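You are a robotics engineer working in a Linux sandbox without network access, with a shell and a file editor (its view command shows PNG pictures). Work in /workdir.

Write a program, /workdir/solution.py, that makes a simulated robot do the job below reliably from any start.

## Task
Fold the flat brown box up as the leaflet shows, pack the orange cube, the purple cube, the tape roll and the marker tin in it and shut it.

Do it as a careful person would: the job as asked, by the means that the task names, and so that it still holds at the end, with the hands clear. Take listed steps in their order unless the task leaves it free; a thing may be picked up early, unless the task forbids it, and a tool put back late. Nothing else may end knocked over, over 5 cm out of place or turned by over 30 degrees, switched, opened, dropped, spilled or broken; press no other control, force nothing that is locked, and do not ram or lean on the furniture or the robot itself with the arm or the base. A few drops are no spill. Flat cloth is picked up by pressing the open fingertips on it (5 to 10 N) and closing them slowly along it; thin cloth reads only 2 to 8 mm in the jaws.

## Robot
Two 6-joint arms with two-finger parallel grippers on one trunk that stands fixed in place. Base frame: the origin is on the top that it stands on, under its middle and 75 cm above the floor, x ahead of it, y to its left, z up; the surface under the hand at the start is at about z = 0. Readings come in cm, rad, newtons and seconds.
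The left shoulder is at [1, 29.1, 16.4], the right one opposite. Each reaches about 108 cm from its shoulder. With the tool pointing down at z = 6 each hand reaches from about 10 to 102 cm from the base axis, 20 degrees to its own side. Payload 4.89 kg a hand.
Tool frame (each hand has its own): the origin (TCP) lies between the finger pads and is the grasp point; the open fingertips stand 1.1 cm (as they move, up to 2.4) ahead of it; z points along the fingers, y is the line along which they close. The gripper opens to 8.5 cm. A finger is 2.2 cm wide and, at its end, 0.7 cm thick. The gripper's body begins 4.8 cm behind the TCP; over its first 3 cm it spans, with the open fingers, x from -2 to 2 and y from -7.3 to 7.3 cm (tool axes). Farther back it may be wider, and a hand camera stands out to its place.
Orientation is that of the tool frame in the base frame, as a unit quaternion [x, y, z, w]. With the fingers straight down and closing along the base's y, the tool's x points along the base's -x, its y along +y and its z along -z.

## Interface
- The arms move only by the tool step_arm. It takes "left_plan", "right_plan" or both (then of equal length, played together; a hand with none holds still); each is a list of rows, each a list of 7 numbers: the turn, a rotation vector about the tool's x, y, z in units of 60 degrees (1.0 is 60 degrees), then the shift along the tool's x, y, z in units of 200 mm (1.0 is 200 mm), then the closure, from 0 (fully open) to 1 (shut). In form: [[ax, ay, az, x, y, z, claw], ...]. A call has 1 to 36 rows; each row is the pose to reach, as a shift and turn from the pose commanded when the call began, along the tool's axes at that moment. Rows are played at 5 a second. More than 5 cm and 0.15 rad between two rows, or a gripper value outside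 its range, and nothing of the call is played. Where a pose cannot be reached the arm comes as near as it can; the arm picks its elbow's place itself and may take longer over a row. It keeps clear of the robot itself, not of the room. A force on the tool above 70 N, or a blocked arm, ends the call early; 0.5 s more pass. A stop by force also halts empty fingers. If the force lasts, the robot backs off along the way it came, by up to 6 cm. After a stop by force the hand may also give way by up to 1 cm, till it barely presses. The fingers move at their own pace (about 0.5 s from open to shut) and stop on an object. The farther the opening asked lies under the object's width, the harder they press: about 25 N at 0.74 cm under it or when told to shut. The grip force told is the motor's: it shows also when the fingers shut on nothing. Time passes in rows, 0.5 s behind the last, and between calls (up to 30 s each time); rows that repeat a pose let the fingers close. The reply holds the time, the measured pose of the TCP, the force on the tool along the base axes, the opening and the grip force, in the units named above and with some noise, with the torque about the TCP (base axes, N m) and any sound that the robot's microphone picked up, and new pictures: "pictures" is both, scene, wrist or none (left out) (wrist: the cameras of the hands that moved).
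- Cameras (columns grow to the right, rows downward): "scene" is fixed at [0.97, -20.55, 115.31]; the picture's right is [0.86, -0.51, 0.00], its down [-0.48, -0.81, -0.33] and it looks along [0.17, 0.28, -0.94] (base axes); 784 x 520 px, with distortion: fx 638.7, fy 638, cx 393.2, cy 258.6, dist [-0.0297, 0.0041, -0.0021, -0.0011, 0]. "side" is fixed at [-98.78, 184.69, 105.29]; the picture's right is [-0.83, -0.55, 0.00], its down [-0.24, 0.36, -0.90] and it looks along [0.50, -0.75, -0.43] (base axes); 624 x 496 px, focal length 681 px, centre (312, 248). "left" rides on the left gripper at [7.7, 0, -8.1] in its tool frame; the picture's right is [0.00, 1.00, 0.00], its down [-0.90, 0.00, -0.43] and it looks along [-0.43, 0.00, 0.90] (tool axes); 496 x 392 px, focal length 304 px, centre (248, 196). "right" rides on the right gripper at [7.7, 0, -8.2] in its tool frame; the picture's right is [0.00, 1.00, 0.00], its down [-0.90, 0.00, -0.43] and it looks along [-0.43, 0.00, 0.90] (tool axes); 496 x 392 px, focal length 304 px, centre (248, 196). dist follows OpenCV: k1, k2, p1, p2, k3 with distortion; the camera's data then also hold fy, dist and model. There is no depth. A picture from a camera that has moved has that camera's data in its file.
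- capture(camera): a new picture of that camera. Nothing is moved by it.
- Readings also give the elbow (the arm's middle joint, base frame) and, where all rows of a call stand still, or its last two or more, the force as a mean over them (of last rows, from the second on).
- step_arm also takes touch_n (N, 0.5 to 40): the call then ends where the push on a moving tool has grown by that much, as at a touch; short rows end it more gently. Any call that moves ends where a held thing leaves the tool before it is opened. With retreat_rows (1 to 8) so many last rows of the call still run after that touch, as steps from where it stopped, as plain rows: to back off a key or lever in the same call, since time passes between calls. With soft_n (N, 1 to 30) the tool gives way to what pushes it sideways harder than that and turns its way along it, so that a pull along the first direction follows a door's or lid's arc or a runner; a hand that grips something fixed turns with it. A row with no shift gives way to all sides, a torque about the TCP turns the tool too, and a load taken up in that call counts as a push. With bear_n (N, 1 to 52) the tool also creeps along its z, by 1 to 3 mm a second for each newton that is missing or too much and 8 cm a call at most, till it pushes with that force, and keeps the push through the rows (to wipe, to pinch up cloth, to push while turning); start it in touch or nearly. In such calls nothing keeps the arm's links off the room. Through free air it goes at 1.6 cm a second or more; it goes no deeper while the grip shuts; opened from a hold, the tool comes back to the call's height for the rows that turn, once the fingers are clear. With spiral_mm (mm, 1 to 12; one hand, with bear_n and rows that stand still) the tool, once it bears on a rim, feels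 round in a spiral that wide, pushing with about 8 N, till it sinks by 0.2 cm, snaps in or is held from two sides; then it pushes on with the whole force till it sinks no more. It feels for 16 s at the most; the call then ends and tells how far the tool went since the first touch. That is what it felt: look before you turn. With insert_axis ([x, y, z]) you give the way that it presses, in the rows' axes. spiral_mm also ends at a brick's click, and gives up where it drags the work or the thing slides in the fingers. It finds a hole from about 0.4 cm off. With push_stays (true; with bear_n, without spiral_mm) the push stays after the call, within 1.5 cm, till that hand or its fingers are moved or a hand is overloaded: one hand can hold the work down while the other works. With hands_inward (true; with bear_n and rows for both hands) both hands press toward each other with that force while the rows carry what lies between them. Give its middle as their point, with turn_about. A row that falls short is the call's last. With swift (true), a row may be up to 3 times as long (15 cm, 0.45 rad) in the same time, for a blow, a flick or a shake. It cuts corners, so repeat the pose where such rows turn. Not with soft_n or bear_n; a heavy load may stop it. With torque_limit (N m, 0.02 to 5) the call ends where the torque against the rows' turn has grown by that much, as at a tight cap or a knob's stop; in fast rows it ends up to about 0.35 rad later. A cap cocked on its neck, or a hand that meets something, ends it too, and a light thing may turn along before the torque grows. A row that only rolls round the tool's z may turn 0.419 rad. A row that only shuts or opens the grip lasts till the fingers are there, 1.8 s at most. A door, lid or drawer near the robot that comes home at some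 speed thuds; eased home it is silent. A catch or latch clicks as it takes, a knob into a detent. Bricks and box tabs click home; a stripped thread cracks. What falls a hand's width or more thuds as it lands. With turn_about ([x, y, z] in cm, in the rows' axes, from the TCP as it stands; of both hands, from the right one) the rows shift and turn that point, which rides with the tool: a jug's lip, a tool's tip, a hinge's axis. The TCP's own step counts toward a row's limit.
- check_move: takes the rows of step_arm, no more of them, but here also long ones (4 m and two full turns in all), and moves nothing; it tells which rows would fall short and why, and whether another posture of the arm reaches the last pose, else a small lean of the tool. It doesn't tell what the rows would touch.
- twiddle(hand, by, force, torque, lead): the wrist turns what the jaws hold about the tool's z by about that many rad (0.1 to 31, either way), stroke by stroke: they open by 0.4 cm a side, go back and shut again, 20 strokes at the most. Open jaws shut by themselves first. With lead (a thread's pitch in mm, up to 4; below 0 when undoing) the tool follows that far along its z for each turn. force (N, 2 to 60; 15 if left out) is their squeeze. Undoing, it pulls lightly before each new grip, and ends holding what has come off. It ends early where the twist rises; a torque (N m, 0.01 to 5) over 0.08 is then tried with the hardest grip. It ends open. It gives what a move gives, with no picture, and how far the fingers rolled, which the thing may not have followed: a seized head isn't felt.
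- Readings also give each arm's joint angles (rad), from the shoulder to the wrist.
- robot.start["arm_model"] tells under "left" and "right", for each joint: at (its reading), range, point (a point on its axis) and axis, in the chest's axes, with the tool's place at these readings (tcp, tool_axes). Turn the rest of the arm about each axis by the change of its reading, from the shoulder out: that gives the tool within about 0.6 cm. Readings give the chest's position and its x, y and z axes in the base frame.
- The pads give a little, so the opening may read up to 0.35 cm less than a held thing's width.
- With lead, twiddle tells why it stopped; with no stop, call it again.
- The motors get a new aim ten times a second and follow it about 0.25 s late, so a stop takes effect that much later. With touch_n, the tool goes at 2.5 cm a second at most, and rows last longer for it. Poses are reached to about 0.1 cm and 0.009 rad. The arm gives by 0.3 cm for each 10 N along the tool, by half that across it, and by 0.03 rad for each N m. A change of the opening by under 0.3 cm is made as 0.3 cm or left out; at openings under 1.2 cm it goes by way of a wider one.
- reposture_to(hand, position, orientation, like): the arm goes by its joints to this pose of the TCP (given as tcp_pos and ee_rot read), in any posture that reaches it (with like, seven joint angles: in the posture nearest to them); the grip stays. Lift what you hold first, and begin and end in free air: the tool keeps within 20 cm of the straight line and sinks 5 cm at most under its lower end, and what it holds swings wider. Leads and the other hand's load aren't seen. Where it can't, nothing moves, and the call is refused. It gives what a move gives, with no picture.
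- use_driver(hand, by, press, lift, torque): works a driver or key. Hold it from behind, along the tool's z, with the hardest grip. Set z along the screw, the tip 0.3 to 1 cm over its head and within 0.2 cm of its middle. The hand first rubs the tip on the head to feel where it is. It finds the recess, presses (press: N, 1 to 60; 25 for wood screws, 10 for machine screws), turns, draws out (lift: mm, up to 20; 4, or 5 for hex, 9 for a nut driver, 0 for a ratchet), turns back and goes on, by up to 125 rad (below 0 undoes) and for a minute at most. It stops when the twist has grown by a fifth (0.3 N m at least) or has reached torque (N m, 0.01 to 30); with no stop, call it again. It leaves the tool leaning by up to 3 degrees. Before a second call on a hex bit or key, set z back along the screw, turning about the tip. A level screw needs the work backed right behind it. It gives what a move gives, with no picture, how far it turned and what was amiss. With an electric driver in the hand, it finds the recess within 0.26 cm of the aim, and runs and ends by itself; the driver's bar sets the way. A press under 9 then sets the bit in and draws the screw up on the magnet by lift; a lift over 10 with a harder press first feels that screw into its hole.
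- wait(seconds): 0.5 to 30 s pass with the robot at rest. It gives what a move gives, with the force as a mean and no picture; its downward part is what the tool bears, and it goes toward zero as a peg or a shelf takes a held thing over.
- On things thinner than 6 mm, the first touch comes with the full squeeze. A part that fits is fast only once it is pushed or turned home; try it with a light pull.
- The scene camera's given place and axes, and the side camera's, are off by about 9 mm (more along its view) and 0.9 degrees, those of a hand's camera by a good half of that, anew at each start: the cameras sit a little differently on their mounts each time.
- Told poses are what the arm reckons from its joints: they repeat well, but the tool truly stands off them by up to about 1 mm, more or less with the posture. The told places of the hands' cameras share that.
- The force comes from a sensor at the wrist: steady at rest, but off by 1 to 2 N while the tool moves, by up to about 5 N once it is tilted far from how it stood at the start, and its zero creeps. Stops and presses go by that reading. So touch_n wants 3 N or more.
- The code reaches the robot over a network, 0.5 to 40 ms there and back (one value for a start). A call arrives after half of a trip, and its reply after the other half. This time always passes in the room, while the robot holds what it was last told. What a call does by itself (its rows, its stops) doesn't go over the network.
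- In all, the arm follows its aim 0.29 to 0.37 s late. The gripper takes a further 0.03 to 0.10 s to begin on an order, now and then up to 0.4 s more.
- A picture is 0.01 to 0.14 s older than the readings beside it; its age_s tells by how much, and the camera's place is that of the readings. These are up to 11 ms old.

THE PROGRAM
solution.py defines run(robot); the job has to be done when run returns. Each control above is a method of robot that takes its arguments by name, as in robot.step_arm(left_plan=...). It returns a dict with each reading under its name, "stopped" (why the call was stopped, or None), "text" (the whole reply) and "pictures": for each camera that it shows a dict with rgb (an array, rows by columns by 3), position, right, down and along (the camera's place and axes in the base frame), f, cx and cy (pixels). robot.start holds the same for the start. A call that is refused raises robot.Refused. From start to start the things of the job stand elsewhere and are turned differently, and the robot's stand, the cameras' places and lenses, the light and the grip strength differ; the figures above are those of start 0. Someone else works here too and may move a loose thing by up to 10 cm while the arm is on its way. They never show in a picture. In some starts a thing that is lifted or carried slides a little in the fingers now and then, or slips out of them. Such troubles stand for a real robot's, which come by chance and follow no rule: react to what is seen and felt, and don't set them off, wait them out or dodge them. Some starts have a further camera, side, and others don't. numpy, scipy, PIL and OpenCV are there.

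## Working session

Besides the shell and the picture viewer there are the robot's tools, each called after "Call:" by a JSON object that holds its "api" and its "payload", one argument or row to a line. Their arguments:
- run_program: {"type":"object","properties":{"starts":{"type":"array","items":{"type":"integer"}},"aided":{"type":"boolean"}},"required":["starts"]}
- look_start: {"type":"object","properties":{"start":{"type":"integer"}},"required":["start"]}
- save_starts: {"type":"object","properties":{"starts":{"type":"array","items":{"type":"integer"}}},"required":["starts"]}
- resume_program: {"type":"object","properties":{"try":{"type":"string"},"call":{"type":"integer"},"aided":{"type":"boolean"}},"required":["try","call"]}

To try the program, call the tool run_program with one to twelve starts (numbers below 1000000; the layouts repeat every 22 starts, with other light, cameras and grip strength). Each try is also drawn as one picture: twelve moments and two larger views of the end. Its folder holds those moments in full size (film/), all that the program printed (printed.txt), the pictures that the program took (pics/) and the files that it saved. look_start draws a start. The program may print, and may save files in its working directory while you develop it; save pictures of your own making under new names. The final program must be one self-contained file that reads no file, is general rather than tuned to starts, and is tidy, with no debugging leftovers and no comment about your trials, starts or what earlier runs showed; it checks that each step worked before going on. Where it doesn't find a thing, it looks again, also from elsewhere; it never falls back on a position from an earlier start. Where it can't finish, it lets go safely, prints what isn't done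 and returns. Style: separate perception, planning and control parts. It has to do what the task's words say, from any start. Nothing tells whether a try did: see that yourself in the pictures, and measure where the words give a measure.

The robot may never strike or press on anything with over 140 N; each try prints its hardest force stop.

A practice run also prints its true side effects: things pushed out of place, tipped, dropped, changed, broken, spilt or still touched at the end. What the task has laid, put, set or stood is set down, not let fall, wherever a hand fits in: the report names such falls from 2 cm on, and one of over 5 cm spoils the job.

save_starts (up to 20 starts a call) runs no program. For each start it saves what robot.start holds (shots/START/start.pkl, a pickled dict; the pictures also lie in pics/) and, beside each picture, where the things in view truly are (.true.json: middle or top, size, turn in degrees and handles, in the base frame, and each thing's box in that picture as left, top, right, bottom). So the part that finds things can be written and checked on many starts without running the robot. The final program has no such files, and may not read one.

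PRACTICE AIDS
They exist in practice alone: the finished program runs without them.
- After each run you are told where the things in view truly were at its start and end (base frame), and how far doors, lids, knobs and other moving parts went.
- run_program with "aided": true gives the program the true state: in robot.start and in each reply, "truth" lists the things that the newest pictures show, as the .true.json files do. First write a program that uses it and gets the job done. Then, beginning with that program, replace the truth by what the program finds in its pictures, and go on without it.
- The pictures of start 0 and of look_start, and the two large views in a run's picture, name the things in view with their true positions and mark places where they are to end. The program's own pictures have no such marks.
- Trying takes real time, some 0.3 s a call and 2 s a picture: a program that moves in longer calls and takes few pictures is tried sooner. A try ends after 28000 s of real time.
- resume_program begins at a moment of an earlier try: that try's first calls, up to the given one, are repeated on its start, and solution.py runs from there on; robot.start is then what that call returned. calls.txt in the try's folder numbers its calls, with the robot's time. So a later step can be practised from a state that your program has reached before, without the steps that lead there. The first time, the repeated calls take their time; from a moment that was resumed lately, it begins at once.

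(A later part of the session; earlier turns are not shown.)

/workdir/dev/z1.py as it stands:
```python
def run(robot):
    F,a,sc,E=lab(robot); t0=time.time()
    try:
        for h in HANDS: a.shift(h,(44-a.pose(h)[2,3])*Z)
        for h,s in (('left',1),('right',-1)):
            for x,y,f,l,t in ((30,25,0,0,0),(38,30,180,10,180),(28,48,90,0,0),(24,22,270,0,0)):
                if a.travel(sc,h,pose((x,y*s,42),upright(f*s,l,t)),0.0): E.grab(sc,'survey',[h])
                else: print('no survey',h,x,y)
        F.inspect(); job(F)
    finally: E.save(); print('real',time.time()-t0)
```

Call:
{"api": "run_program", "payload": {
  "starts": [0,11],
  "aided": true
}}

```text
start 0: the program crashed; ended at 407 s after 201 calls; force stops 0; side effects: none; picture: runs/067_start0/film.png
truly, at the start (base frame, cm): flat brown box middle [12.2, 22.0, 0.2], turned 17.0 degrees; orange cube middle [32.2, -18.1, 2.1], turned -85.0 degrees; flat brown box inside top [12.2, 22.1, 0.3], turned 17.0 degrees; purple cube middle [32.0, -27.5, 2.1], turned -97.0 degrees; tape roll middle [21.8, -17.8, 1.4], turned -92.0 degrees; marker tin middle [21.5, -27.2, 1.9], turned -92.0 degrees; test lamp switch middle [46.7, -41.1, 3.0], turned to 7.0 degrees (shut -7.0, open 7.0); violet test lamp middle [48.6, -38.6, 4.2], turned 142.0 degrees; tracker power switch middle [49.5, -55.0, 5.1], turned to -7.0 degrees (shut -7.0, open 7.0); flat box leaflet middle [50.2, 22.2, 13.3], turned -89.0 degrees; log key middle [49.5, -60.0, 4.8], slid to -0.0 (shut 0.0, open 0.5); calibration key middle [49.5, -65.0, 4.8], slid to -0.0 (shut 0.0, open 0.5); mailer box lid middle [79.0, 5.3, 7.5], turned to -0.0 degrees (shut 0.0, open 125.0); blue marker box middle [71.5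, -47.0, 3.4], turned -102.0 degrees; goods tray middle [26.6, -22.6, 0.7], turned -92.0 degrees; large mailer box middle [82.2, 5.2, 4.1], turned -91.0 degrees
truly, at the end (base frame, cm): flat brown box middle [13.1, 21.5, 0.2], turned 19.0 degrees; flat brown box inside top [13.1, 21.6, 0.3], turned 19.0 degrees; purple cube middle [32.0, -27.5, 2.1], turned -97.0 degrees; tape roll middle [21.8, -17.8, 1.4], turned -92.0 degrees; marker tin middle [21.5, -27.2, 1.9], turned -92.0 degrees; flat brown box right side middle [22.3, 24.6, 2.7], turned to 83.5 degrees (shut 90.0, open 0.0); flat brown box right front ear middle [26.6, 12.8, 2.6], turned to -5.7 degrees (shut 90.0, open 0.0); flat brown box front wall middle [17.1, 9.7, 0.2], turned to 0.1 degrees (shut 90.0, open 0.0); flat brown box right back ear middle [18.6, 36.4, 2.6], turned to -5.6 degrees (shut 90.0, open 0.0); flat brown box wall top middle [18.0, 7.0, 0.2], turned to -0.0 degrees (shut 90.0, open 0.0); flat brown box inner wall middle [18.9, 4.4, 0.2], turned to -0.0 degrees (shut 90.0, open 0.0); flat box leaflet middle [50.2, 22.2, 13.3], turned -89.0 degrees; flat brown box back wall middle [9.2, 33.2, 0.2], turned to 0.0 degrees (shut 90.0, open 0.0); flat brown box left side middle [1.8, 17.7, 0.2], turned to 0.2 degrees (shut 90.0, open 0.0); flat brown box left front ear middle [5.9, 5.8, 0.2], turned to 0.1 degrees (shut 90.0, open 0.0); flat brown box right lid wing middle [15.6, 48.3, 0.2], turned to -0.0 degrees (shut 90.0, open 0.0)
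truly, parts that move: test lamp switch turns from -7 (shut) to 7 (open) degrees: 7 at the start, 7 to 7 on the way, 7 at the end; tracker power switch turns from -7 (shut) to 7 (open) degrees: -7 at the start, -7 to -7 on the way, -7 at the end; log key slides from 0 (shut) to 5 (open) mm: -0 at the start, -0 to -0 on the way, -0 at the end; calibration key slides from 0 (shut) to 5 (open) mm: -0 at the start, -0 to -0 on the way, -0 at the end; mailer box lid turns from 0 (shut) to 125 (open) degrees: -0 at the start, -0 to -0 on the way, -0 at the end; flat brown box right side turns from 90 (shut) to 0 (open) degrees: 0 at the start, 0 to 142.8 on the way, 83.5 at the end; flat brown box right front ear turns from 90 (shut) to 0 (open) degrees: -0 at the start, -18.4 to -0 on the way, -5.7 at the end; flat brown box right back ear turns from 90 (shut) to 0 (open) degrees: 0 at the start, -18.3 to 0 on the way, -5.6 at the end
t 3.0 2.4 off -5 z [ 0.  0. -1.] t 59
   edge [14.99 -5.    0.13] [ 8.8  5.1 -0.6]
   peak [ 6.6 -5.   2.2] F [-0.6  0.4  0.5] w 0.0 BOX=(12.3, 21.8, 0.2, 17.0, 0)
   look BOX=(12.4, 21.9, 0.2, 17.0, 0)
plan right side right 3.0 2.4 off -5 z [ 0.  0. -1.] t 107
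   edge [14.97 -5.01  0.09] [10.6  2.7  0.6]
   peak [ 6.6 -5.   2.1] F [0.8 0.1 0.5] w 0.0 BOX=(12.4, 21.8, 0.2, 18.0, 0) Rside=10.2
   look BOX=(12.5, 21.8, 0.2, 18.0, 0)
plan right side right 3.0 2.4 off -5 z [ 0.  0. -1.] t 150
   edge [15.53 -5.01  0.15] [11.3  3.7  1.5]
   peak [ 6.6 -4.9  2.2] F [0.8 0.4 0.4] w 0.0 BOX=(12.6, 21.7, 0.2, 18.0, 0)
plan right side right 3.0 2.4 off -5 z [ 0.  0. -1.] t 192
   edge [15.6  -5.05  0.08] [10.   1.9  1.2]
   peak [ 6.5 -4.9  2.1] F [ 0.2  0.7 -0.5] w 0.0 BOX=(12.7, 21.6, 0.2, 18.0, 0)
   look BOX=(12.7, 21.7, 0.2, 18.0, 0)
plan right side right 3.0 2.4 off -5 z [ 0.  0. -1.] t 233
   edge [15.6  -4.99  0.19] [11.1  3.8  0.6]
   peak [ 6.5 -5.   2.2] F [ 0.2  0.3 -0.1] w 0.0 BOX=(12.8, 21.6, 0.2, 18.0, 0)
plan right side right 3.0 2.4 off -5 z [ 0.  0. -1.] t 276
   edge [15.66 -5.05  0.18] [10.8  3.8  1.2]
   peak [ 6.6 -5.   2.1] F [-0.3  0.5  0.1] w 0.0 BOX=(12.9, 21.5, 0.2, 18.0, 0)
   look BOX=(13.0, 21.6, 0.2, 18.0, 0)
plan right side right 3.0 2.4 off -5 z [ 0.  0. -1.] t 319
   edge [15.58 -5.05  0.15] [11.   4.3  1.9]
   peak [ 6.6 -4.9  2.1] F [ 0.2  0.2 -0.1] w 0.0 BOX=(13.0, 21.5, 0.2, 18.0, 0) Rside=17.0
   look BOX=(13.1, 21.5, 0.2, 19.0, 0)
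plan right side right 3.0 2.4 off -5 z [ 0.  0. -1.] t 362
   edge [15.37 -5.    0.28] [13.6  3.9  3.6]
   peak [ 6.7 -4.9  2.6] F [ 1.   0.5 10.6] w 0.0 BOX=(13.1, 21.4, 0.2, 19.0, 0) RBE=-18.3 RFE=-18.4 Rside=142.8
   look BOX=(13.1, 21.5, 0.2, 19.0, 0) RBE=-5.6 RFE=-5.7 Rside=83.5
real 474.8194034099579
Traceback (most recent call last):
  File "solution.py", line 1433, in run
    F.inspect(); job(F)
                 ~~~^^^
  File "solution.py", line 1406, in job
    until(lambda:[n for n in ('right side','left side') if A[n]<70],lambda a,t:[flap_stroke(n,a) for n in t],side)
    ~~~~~^^^^^^^^^^^^^^^^^^^^^^^^^^^^^^^^^^^^^^^^^^^^^^^^^^^^^^^^^^^^^^^^^^^^^^^^^^^^^^^^^^^^^^^^^^^^^^^^^^^^^^^^^
  File "solution.py", line 1404, in until
    raise Failed('gave up')
<run_path>.Failed: gave up

start 11: the program crashed; ended at 153 s after 75 calls; force stops 0; side effects: parcel right side is still touched; picture: runs/067_start11/film.png
truly, at the start (base frame, cm): flat brown box middle [9.6, -22.1, 0.2], turned 10.0 degrees; orange cube middle [13.2, -61.8, 2.1], turned -40.0 degrees; flat brown box inside top [9.6, -22.0, 0.3], turned 10.0 degrees; purple cube middle [19.5, -68.7, 2.1], turned -52.0 degrees; tape roll middle [5.4, -68.9, 1.4], turned -47.0 degrees; marker tin middle [11.8, -75.8, 1.9], turned -47.0 degrees; flat box leaflet middle [49.2, -23.0, 13.3], turned -90.0 degrees; small white box middle [48.1, 10.1, 3.4], turned -90.0 degrees; mailer box lid middle [74.0, -39.7, 7.5], turned to -0.0 degrees (shut 0.0, open 125.0); violet test lamp middle [43.6, -83.6, 4.2], turned 142.0 degrees; flat brown box right back ear middle [19.1, -7.8, 0.2], turned to 0.0 degrees (shut 90.0, open 0.0); large mailer box middle [77.2, -39.8, 4.1], turned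 -91.0 degrees; flat brown box right side middle [21.3, -20.0, 0.2], turned to 0.0 degrees (shut 90.0, open 0.0); test lamp switch middle [41.7, -86.1, 3.0], turned to 7.0 degrees (shut -7.0, open 7.0); flat brown box right lid wing middle [15.9, 4.1, 0.2], turned to 0.0 degrees (shut 90.0, open 0.0); flat brown box right front ear middle [23.5, -32.3, 0.2], turned to -0.0 degrees (shut 90.0, open 0.0)
truly, at the end (base frame, cm): flat brown box middle [9.7, -22.1, 0.2], turned 10.0 degrees; flat brown box inside top [9.7, -21.9, 0.3], turned 10.0 degrees; purple cube middle [19.5, -68.7, 2.1], turned -52.0 degrees; tape roll middle [5.4, -68.9, 1.4], turned -47.0 degrees; marker tin middle [11.8, -75.8, 1.9], turned -47.0 degrees; flat brown box right side middle [19.0, -20.5, 2.7], turned to 90.2 degrees (shut 90.0, open 0.0); flat brown box right front ear middle [21.5, -32.7, 2.7], turned to -7.0 degrees (shut 90.0, open 0.0); flat brown box front wall middle [11.9, -34.3, 0.2], turned to 0.0 degrees (shut 90.0, open 0.0); flat brown box wall top middle [12.3, -37.1, 0.2], turned to 0.0 degrees (shut 90.0, open 0.0); flat brown box right back ear middle [17.2, -8.3, 2.7], turned to -7.0 degrees (shut 90.0, open 0.0); flat brown box inner wall middle [12.8, -39.9, 0.2], turned to 0.0 degrees (shut 90.0, open 0.0); flat brown box back wall middle [7.6, -9.8, 0.2], turned to -0.0 degrees (shut 90.0, open 0.0); flat brown box left side middle [-2.0, -24.1, 0.2], turned to 0.3 degrees (shut 90.0, open 0.0); flat brown box left front ear middle [0.1, -36.4, 0.2], turned to -0.0 degrees (shut 90.0, open 0.0); flat brown box left back ear middle [-4.1, -11.9, 0.2], turned to 0.2 degrees (shut 90.0, open 0.0); flat box leaflet middle [49.2, -23.0, 13.3], turned -90.0 degrees
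truly, parts that move: mailer box lid turns from 0 (shut) to 125 (open) degrees: -0 at the start, -0 to -0 on the way, -0 at the end; flat brown box right back ear turns from 90 (shut) to 0 (open) degrees: 0 at the start, -20.3 to 0.1 on the way, -7 at the end; flat brown box right side turns from 90 (shut) to 0 (open) degrees: 0 at the start, 0 to 143.5 on the way, 90.2 at the end; test lamp switch turns from -7 (shut) to 7 (open) degrees: 7 at the start, 7 to 7 on the way, 7 at the end; flat brown box right lid wing turns from 90 (shut) to 0 (open) degrees: 0 at the start, 0 to 0 on the way, -0 at the end; flat brown box right front ear turns from 90 (shut) to 0 (open) degrees: -0 at the start, -20.4 to -0 on the way, -7 at the end; table scale tare button slides from 0 (shut) to 2 (open) mm: -0 at the start, -0 to -0 on the way, -0 at the end; flat brown box back wall turns from 90 (shut) to 0 (open) degrees: -0 at the start, -0 to 0.2 on the way, -0 at the end
plan right side left 3.0 2.4 off 5 z [ 0.  0. -1.] t 57
   edge [14.89  5.02  0.07] [ 9.1  2.  -0.3]
   peak [6.5 5.  2.2] F [ 0.6 -0.4  0.6] w 0.0 Rside=3.5
   look BOX=(9.7, -22.1, 0.2, 10.0, 0)
plan right side left 3.0 2.4 off 5 z [ 0.  0. -1.] t 102
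   edge [14.85  5.03  0.11] [11.1  2.8  2.1]
   peak [6.6 4.9 2.6] F [ 2.6  0.4 10.9] w 0.0 BOX=(9.7, -22.1, 0.1, 10.0, 0) RBE=-20.3 RFE=-20.4 Rside=143.5
   look BOX=(9.7, -22.1, 0.2, 10.0, 0) RBE=-7.0 RFE=-7.0 Rside=83.8
  move to [ 17. -17.] -20.0 for left side 2.7
real 129.5194127559662
Traceback (most recent call last):
  File "solution.py", line 1433, in run
    F.inspect(); job(F)
                 ~~~^^^
  File "solution.py", line 1406, in job
    until(lambda:[n for n in ('right side','left side') if A[n]<70],lambda a,t:[flap_stroke(n,a) for n in t],side)
    ~~~~~^^^^^^^^^^^^^^^^^^^^^^^^^^^^^^^^^^^^^^^^^^^^^^^^^^^^^^^^^^^^^^^^^^^^^^^^^^^^^^^^^^^^^^^^^^^^^^^^^^^^^^^^^
  File "solution.py", line 1403, in until
    do(F.take_up(lambda a:make(a,todo()),claw)); F.eyes.save()
       ~~~~~~~~~^^^^^^^^^^^^^^^^^^^^^^^^^^^^^^
  File "solution.py", line 1171, in take_up
    self.slide(table.way_to(goal[1]))
    ~~~~~~~~~~^^^^^^^^^^^^^^^^^^^^^^^
  File "solution.py", line 1141, in slide
    arms.follow(hand, poses[2::2].tolist() + [poses[-1]], step=2.5, settle=1)
    ~~~~~~~~~~~^^^^^^^^^^^^^^^^^^^^^^^^^^^^^^^^^^^^^^^^^^^^^^^^^^^^^^^^^^^^^^
  File "solution.py", line 972, in follow
    rows += self.bridge(*rows[-1], *target, step)
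            ~~~~~~~~~~~^^^^^^^^^^^^^^^^^^^^^^^^^^
  File "solution.py", line 963, in bridge
    distance, angle = gap(start, goal)
                      ~~~^^^^^^^^^^^^^
  File "solution.py", line 96, in gap
    cos = (np.trace(A[:3, :3].T @ B[:3, :3]) - 1) / 2
                                  ~^^^^^^^^
TypeError: list indices must be integers or slices, not tuple
```

```bash
cd /workdir; ls; wc -l src/*.py dev/y_lib.py dev/z1.py; cat dev/mk.sh; cat src/00_head.py src/10_geometry.py
```

```text
__pycache__
dev
old
pics
runs
shots
solution.py
src
start0
view
   18 src/00_head.py
  322 src/10_geometry.py
   96 src/30_motion.py
  455 src/40_strokes.py
  130 src/50_control.py
  335 src/60_folder.py
   68 dev/y_lib.py
   10 dev/z1.py
 1434 total
#!/bin/bash
cd /workdir; cat src/00_head.py src/10_geometry.py src/30_motion.py src/40_strokes.py src/50_control.py src/60_folder.py dev/y_lib.py dev/$1.py > solution.py; python3 -m py_compile solution.py
"""Fold the flat box as its leaflet shows, pack the four goods in it and shut it.

Parts: geometry, models, perception, planning, control, and the job's steps.
Lengths are in cm, forces in N, joint angles in rad and all other angles in degrees.
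"""
import re
from collections import namedtuple
from dataclasses import dataclass, field, replace
from functools import lru_cache
from itertools import product

import cv2
import numpy as np
from scipy import ndimage, optimize, sparse
from scipy.sparse.csgraph import dijkstra
from scipy.spatial.transform import Rotation


# ======================================================================================
# Geometry
# ======================================================================================
X, Y, Z = np.eye(3)
HANDS = ("left", "right")


class Failed(Exception):
    """A step of the job did not work."""


def other(hand):
    return HANDS[hand == "left"]


def unit(v):
    v = np.asarray(v, float)
    return v / np.linalg.norm(v, axis=-1, keepdims=True)


def wrap(deg, period=360.0):
    return (deg + period / 2) % period - period / 2


def heading(deg):
    return np.array([np.cos(np.radians(deg)), np.sin(np.radians(deg)), 0.0])


def turn(axis, deg):
    """Rotation matrix about a unit axis."""
    k = np.array([[0, -axis[2], axis[1]], [axis[2], 0, -axis[0]], [-axis[1], axis[0], 0]], float)
    a = np.radians(deg)
    return np.eye(3) + np.sin(a) * k + (1 - np.cos(a)) * k @ k


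def pose(p=(0, 0, 0), R=np.eye(3)):
    T = np.eye(4)
    T[:3, :3], T[:3, 3] = R, p
    return T


def planar(x, y, yaw):
    return pose((x, y, 0), turn(Z, yaw))


def yaw_of(T):
    return np.degrees(np.arctan2(T[1, 0], T[0, 0]))


def hinge(point, axis, deg):
    R = turn(axis, deg)
    return pose(point - R @ point, R)


def apply(T, points):
    return np.asarray(points, float) @ T[:3, :3].T + T[:3, 3]


def apply_all(Ts, points):
    """The points under each of several transforms."""
    return points @ np.swapaxes(Ts[..., :3, :3], -1, -2) + Ts[..., None, :3, 3]


def shifted(T, by):
    T = np.array(T)
    T[..., :3, 3] += by
    return T


def blend(A, B, share):
    """The pose that lies this share of the way from A to B."""
    spin = Rotation.from_matrix(A[:3, :3].T @ B[:3, :3]).as_rotvec()
    return pose(A[:3, 3] + share * (B - A)[:3, 3], A[:3, :3] @ Rotation.from_rotvec(share * spin).as_matrix())


def gap(A, B):
    """Distance (cm) and angle (rad) between two poses."""
    cos = (np.trace(A[:3, :3].T @ B[:3, :3]) - 1) / 2
    return np.linalg.norm((A - B)[:3, 3]), np.arccos(np.clip(cos, -1, 1))


def upright(facing, lean=0.0, toward=0.0):
    """Fingers down, the hand camera on the side `facing`, the wrist leaning to the side `toward`."""
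    return turn(heading(toward + 90), lean) @ turn(Z, facing) @ np.diag([1.0, -1.0, -1.0])


# ======================================================================================
# Models: the arms
# ======================================================================================
MIRROR = {"left": -1.0, "right": 1.0}
SHOULDER = {"left": np.array([6.0, 42.0, 16.4]), "right": np.array([6.0, -42.0, 16.4])}
UPPER_ARM, FOREARM, WRIST_LINK, TOOL_LENGTH = 42.5, 39.2, 10.0, 24.2
SHOULDER_OUT, ELBOW_IN, WRIST_OUT = 13.8, 13.1, 12.7
JOINT_LOW = np.array([-2.9, -1.6, 0.3, -1.1, 0.35, -3.03])
JOINT_HIGH = np.array([2.9, 1.9, 2.76, 4.7, 2.8, 3.03])
FULL_OPENING = 8.5


def opening(claw):
    return FULL_OPENING * (1 - claw)


def claw_for(width):
    return float(np.clip(1 - width / FULL_OPENING, 0, 1))


def tip_ahead(claw):
    """How far the fingertips stand ahead of the TCP."""
    return np.interp(claw, [0, 0.25, 0.5, 0.75, 1], [1.1, 1.7, 2.12, 2.33, 2.36])


def at_tip(point, R, claw=1.0, finger=0):
    """The TCP pose that puts the end of one finger (+1, -1), or the middle of both (0), at a point."""
    offset = [0, finger * (opening(claw) / 2 + 0.35), tip_ahead(claw)]
    return pose(np.asarray(point, float) - R @ offset, R)


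def joints_for(hand, poses):
    """Joint angles for TCP poses (elbow up, wrist not flipped); NaN where there are none."""
    s, side_step = MIRROR[hand], SHOULDER_OUT - ELBOW_IN + WRIST_OUT
    x, t = poses[..., :3, 0], poses[..., :3, 2]
    r = poses[..., :3, 3] - TOOL_LENGTH * t - SHOULDER[hand]
    dot = lambda a, b: (a * b).sum(-1)
    with np.errstate(invalid="ignore"):
        phi = np.arctan2(r[..., 1], r[..., 0]) - s * np.arcsin(side_step / np.hypot(r[..., 0], r[..., 1]))
        phi = (phi + np.pi) % (2 * np.pi) - np.pi
        u = np.stack([np.cos(phi), np.sin(phi), 0 * phi], -1)
        psi = np.arctan2(-dot(t, u), -t[..., 2])
        d = u * np.cos(psi)[..., None] - Z * np.sin(psi)[..., None]
        out, up = dot(r, u) - WRIST_LINK * np.cos(psi), r[..., 2] + WRIST_LINK * np.sin(psi)
        elbow = np.arccos((out ** 2 + up ** 2 - UPPER_ARM ** 2 - FOREARM ** 2) / (2 * UPPER_ARM * FOREARM))
        lift = np.arctan2(out, up) - np.arctan2(FOREARM * np.sin(elbow), UPPER_ARM + FOREARM * np.cos(elbow))
        bend = np.arccos(s * (t[..., 1] * u[..., 0] - t[..., 0] * u[..., 1]))
        roll = s * np.arctan2(dot(np.cross(-d, x), t), dot(-d, x))
    return np.stack([s * phi, lift, elbow, lift + elbow - psi, bend, roll], -1)


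def arm_frame(hand, q):
    """The vectors that the arm's links run along: shoulder point, up, the joints' common axis, upper
    arm, forearm, wrist link, and the tool's x, y and z."""
    s = MIRROR[hand]
    sin, cos = (lambda a: np.sin(a)[..., None]), (lambda a: np.cos(a)[..., None])
    phi, fore, psi = s * q[..., 0], q[..., 1] + q[..., 2], q[..., 1] + q[..., 2] - q[..., 3]
    u, a = X * cos(phi) + Y * sin(phi), s * (Y * cos(phi) - X * sin(phi))
    d = u * cos(psi) - Z * sin(psi)
    t = a * cos(q[..., 4]) - (u * sin(psi) + Z * cos(psi)) * sin(q[..., 4])
    x = -d * cos(q[..., 5]) - s * np.cross(t, d) * sin(q[..., 5])
    return np.stack([SHOULDER[hand] + 0 * u, Z + 0 * u, a, u * sin(q[..., 1]) + Z * cos(q[..., 1]),
                     u * sin(fore) + Z * cos(fore), d, x, np.cross(t, x), t], -2)


TCP_MIX = np.array([1, 0, SHOULDER_OUT - ELBOW_IN + WRIST_OUT, UPPER_ARM, FOREARM, WRIST_LINK, 0, 0, TOOL_LENGTH])


def tcp_for(hand, q):
    frame = arm_frame(hand, q)
    T = np.zeros(q.shape[:-1] + (4, 4))
    T[..., :3, :3], T[..., :3, 3], T[..., 3, 3] = np.swapaxes(frame[..., 6:, :], -1, -2), TCP_MIX @ frame, 1
    return T


@lru_cache(None)
def ball_model(claw):
    """The arm as balls: their middles as mixes of arm_frame's vectors, their radii and their parts."""
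    inner, wrist = SHOULDER_OUT - ELBOW_IN, TCP_MIX[2]
    balls = [("base", 7.0, 1, z, 0, 0, 0, 0, 0, 0, 0) for z in (-11, -5, 1)]
    balls += [("shoulder", 6.0, 1, 0, a, 0, 0, 0, 0, 0, 0) for a in (7, 11.5, 15.8)]
    balls += [("upper", 5.0, 1, 0, SHOULDER_OUT, h, 0, 0, 0, 0, 0) for h in np.linspace(6, 38, 8)]
    balls += [("elbow", 5.7, 1, 0, a, UPPER_ARM, 0, 0, 0, 0, 0) for a in (2.5, 8.5, 14.5)]
    balls += [("fore", 4.0, 1, 0, inner, UPPER_ARM, h, 0, 0, 0, 0) for h in np.linspace(5, 35, 8)]
    balls += [("wrist", 4.1, 1, 0, inner + a, UPPER_ARM, FOREARM, 0, 0, 0, 0) for a in (-2, 2, 6, 10)]
    balls += [("wrist", 4.1, 1, 0, wrist, UPPER_ARM, FOREARM, d, 0, 0, 0) for d in (-1, 3, 7, 11)]
    balls += [("wrist", 4.1, 1, 0, wrist, UPPER_ARM, FOREARM, WRIST_LINK, 0, 0, t) for t in (-2, 4)]
    half, tip, knuckle = opening(claw) / 2, tip_ahead(claw), 6.0 - claw
    hand = [("hand", 3.9, 0, 0, z) for z in (-16.5, -13.3, -10.3)]
    hand += [("hand", 1.9, 8.2, 0, -9.2), ("hand", 1.0, 5.5, 0, -10.5), ("hand", 1.9, -3.7, 0, -9.2),
             ("hand", 2.0, 0, 0, -6.6)]
    for s in (1, -1):
        hand += [("hand", 1.8, 0, s * knuckle, -6.6), ("hand", 2.0, 0, s * 2.8, -6.6),
                 ("hand", 1.6, 0, s * (half + 1.8 + knuckle) / 2, (tip - 11.8) / 2),
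                 ("link", 1.6, 0, s * (half + 1.6), tip - 5.2),
                 ("pad", 1.1, 0, s * (half + 0.5), tip - 2.9), ("pad", 1.0, 0, s * (half + 0.4), tip - 1.0)]
    balls += [(part, r, *TCP_MIX[:6], x, y, TOOL_LENGTH + z) for part, r, x, y, z in hand]
    return np.array([b[2:] for b in balls], float), np.array([b[1] for b in balls]), np.array([b[0] for b in balls])


RADII, PARTS = ball_model(0.0)[1:]
HEAVY = np.isin(PARTS, ("base", "shoulder", "upper"))
GRIPPER = np.isin(PARTS, ("hand", "link", "pad"))
GUARD = RADII + 2.0 * HEAVY + 0.5 * (PARTS == "upper")  # the robot keeps this far from its own heavy links


def balls_of(hand, q, claw):
    return ball_model(round(float(claw), 2))[0] @ arm_frame(hand, q)


def gripper_balls(poses, claw):
    return apply_all(poses, ball_model(round(float(claw), 2))[0][GRIPPER, 6:] - TOOL_LENGTH * Z)


def ball_gaps(A, ra, B, rb):
    """The least gap between two sets of balls; leading axes broadcast."""
    A, B = A.astype(np.float32), B.astype(np.float32)
    gaps = A @ np.swapaxes(-2 * B, -1, -2)
    gaps += (A * A).sum(-1)[..., :, None]
    gaps += (B * B).sum(-1)[..., None, :] + 0.01
    np.sqrt(gaps, out=gaps)
    gaps -= (ra[:, None] + rb).astype(np.float32)
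    return gaps.min((-1, -2))


POST = [((-0.5, 0, 0), (-0.5, 0, 1), 5.0), ((-9, 0, 9), (2.5, 0, 9), 3.0), ((0, 0, 10), (-24, 0, 100), 2.6)]
BASES = [((6, y, -9), (6, y, 16), 7.5) for y in (-42, 42)]
FOOTPRINTS = [POST[0], ((-9, 0, 0.5), (2.5, 0, 0.5), 3.0), *BASES]
TABLE_REAR = -5.0  # the table reaches at least as far back as the post's foot


def rod_distance(points, rods):
    """Distance to the nearest of some round rods (two ends and a radius each)."""
    distances = []
    for a, b, radius in rods:
        offset, axis = points - np.array(a), np.subtract(b, a)
        offset = offset - np.clip(offset @ axis / (axis @ axis), 0, 1)[..., None] * axis
        distances.append(np.sqrt(np.einsum("...i,...i", offset, offset)) - radius)
    return np.min(distances, axis=0)


# ======================================================================================
# Models: the box, in its own frame (x to its right, y toward the lid, z up from the table)
# ======================================================================================
CARD = 0.3


def mirrored(half):
    return list(half) + [(-x, y) for x, y in reversed(half)]


def box_panels():
    """Each panel's parent, a point on its crease, the crease's axis and its outline when flat."""
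    panels = {
        "floor": (None, (0, 0), X, mirrored([(9.4, -9.9), (9.4, 9.9)])),
        "front": ("floor", (0, -9.9), -X, mirrored([(9.4, -14.9), (9.4, -9.9)])),
        "rim": ("front", (0, -14.9), -X, mirrored([(9.05, -15.55), (9.05, -14.9)])),
        "inner": ("rim", (0, -15.55), -X, mirrored([(8.8, -20.35), (9.05, -15.55)])),
        "back": ("floor", (0, 9.9), X, mirrored([(9.25, 9.9), (9.25, 15.0)])),
        "lid": ("back", (0, 15.0), X, mirrored([(8.85, 15.0), (8.85, 33.7)])),
        "flap": ("lid", (0, 33.7), X, mirrored([(8.4, 33.7), (7.35, 37.75)])),
    }
    for s, name in ((1, "right"), (-1, "left")):
        flip = lambda points, sy=1: [(s * x, sy * y) for x, y in points]
        ear = [(9.65, 9.55), (14.25, 9.55), (14.25, 13.6), (13.3, 15.4), (9.65, 15.4)]
        wing = [(8.85, 15.3), (10.05, 15.8), (11.05, 16.8), (12.05, 18.3), (12.9, 20.0), (12.9, 31.1), (8.85, 32.8)]
        panels[name + " side"] = ("floor", (9.4 * s, 0), -s * Y, flip([(9.4, -9.7), (14.4, -9.7), (14.4, 9.7), (9.4, 9.7)]))
        panels[name + " front ear"] = (name + " side", (0, -9.55), -X, flip(ear, -1))
        panels[name + " back ear"] = (name + " side", (0, 9.55), X, flip(ear))
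        panels[name + " wing"] = ("lid", (8.85 * s, 0), -s * Y, flip(wing))
    return {name: Panel(parent, np.array([*point, CARD / 2]), axis, np.array(outline))
            for name, (parent, point, axis, outline) in panels.items()}


Panel = namedtuple("Panel", "parent point axis outline")
PANELS = box_panels()


def panel_frame(name, angles):
    """The transform from the flat blank to where this panel is with the creases at these angles."""
    panel = PANELS[name]
    if panel.parent is None:
        return np.eye(4)
    return panel_frame(panel.parent, angles) @ hinge(panel.point, panel.axis, angles.get(name, 0.0))


def raised_blocks(angles):
    """The panels that are off the table, as blocks: (pose of the middle, half sizes)."""
    blocks = {}
    for name, panel in PANELS.items():
        low, high, frame = panel.outline.min(0), panel.outline.max(0), panel_frame(name, angles)
        if not np.allclose(frame, np.eye(4), atol=0.1):
            blocks[name] = frame @ pose([*(low + high) / 2, CARD / 2]), np.array([*(high - low) / 2, CARD / 2])
    return blocks


def edge_points(outline, spacing, z):
    """Points along a closed outline."""
    corners = np.column_stack([outline, np.full(len(outline), z)])
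    return np.concatenate([np.linspace(a, b, int(np.linalg.norm(b - a) / spacing) + 1, endpoint=False)
                           for a, b in zip(corners, np.roll(corners, -1, 0))])


def box_points(angles):
    return np.concatenate([apply(panel_frame(name, angles), edge_points(panel.outline, 2.0, CARD / 2))
                           for name, panel in PANELS.items()])


def block_distance(points, block):
    T, half = block
    over = np.abs((points - T[..., None, :3, 3]) @ T[..., :3, :3]) - half
    outside = np.maximum(over, 0)
    return np.sqrt(np.einsum("...i,...i", outside, outside)) + np.minimum(over.max(-1), 0)


def blocks_distance(points, blocks):
    distance = np.full(points.shape[:-1], 99.0)
    for block in blocks:
        distance = np.minimum(distance, block_distance(points, block))
    return distance


# The leaflet's stand, in its own frame: x from the middle of its foot away from the reader.
LEAFLET_WIDTH, LEAFLET_DEPTH, LEAFLET_HEIGHT = 42.0, 19.3, 26.5
LEAFLET_UP, LEAFLET_FACE = turn(Y, 30) @ Z, turn(Y, 30) @ -X
TRAY_SIZE, TRAY_FLOOR, TRAY_RIM = np.array([21.0, 24.0]), 0.4, 1.3


def leaflet_distance(points, leaflet):
    local = (points - leaflet[:3, 3]) @ leaflet[:3, :3]
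    section = np.maximum.reduce([local @ LEAFLET_FACE, -local[..., 0], local[..., 0] - LEAFLET_DEPTH,
                                 local[..., 2] - LEAFLET_HEIGHT])
    beside = np.abs(local[..., 1]) - LEAFLET_WIDTH / 2
    return np.hypot(np.maximum(section, 0), np.maximum(beside, 0)) + np.minimum(np.maximum(section, beside), 0)
```

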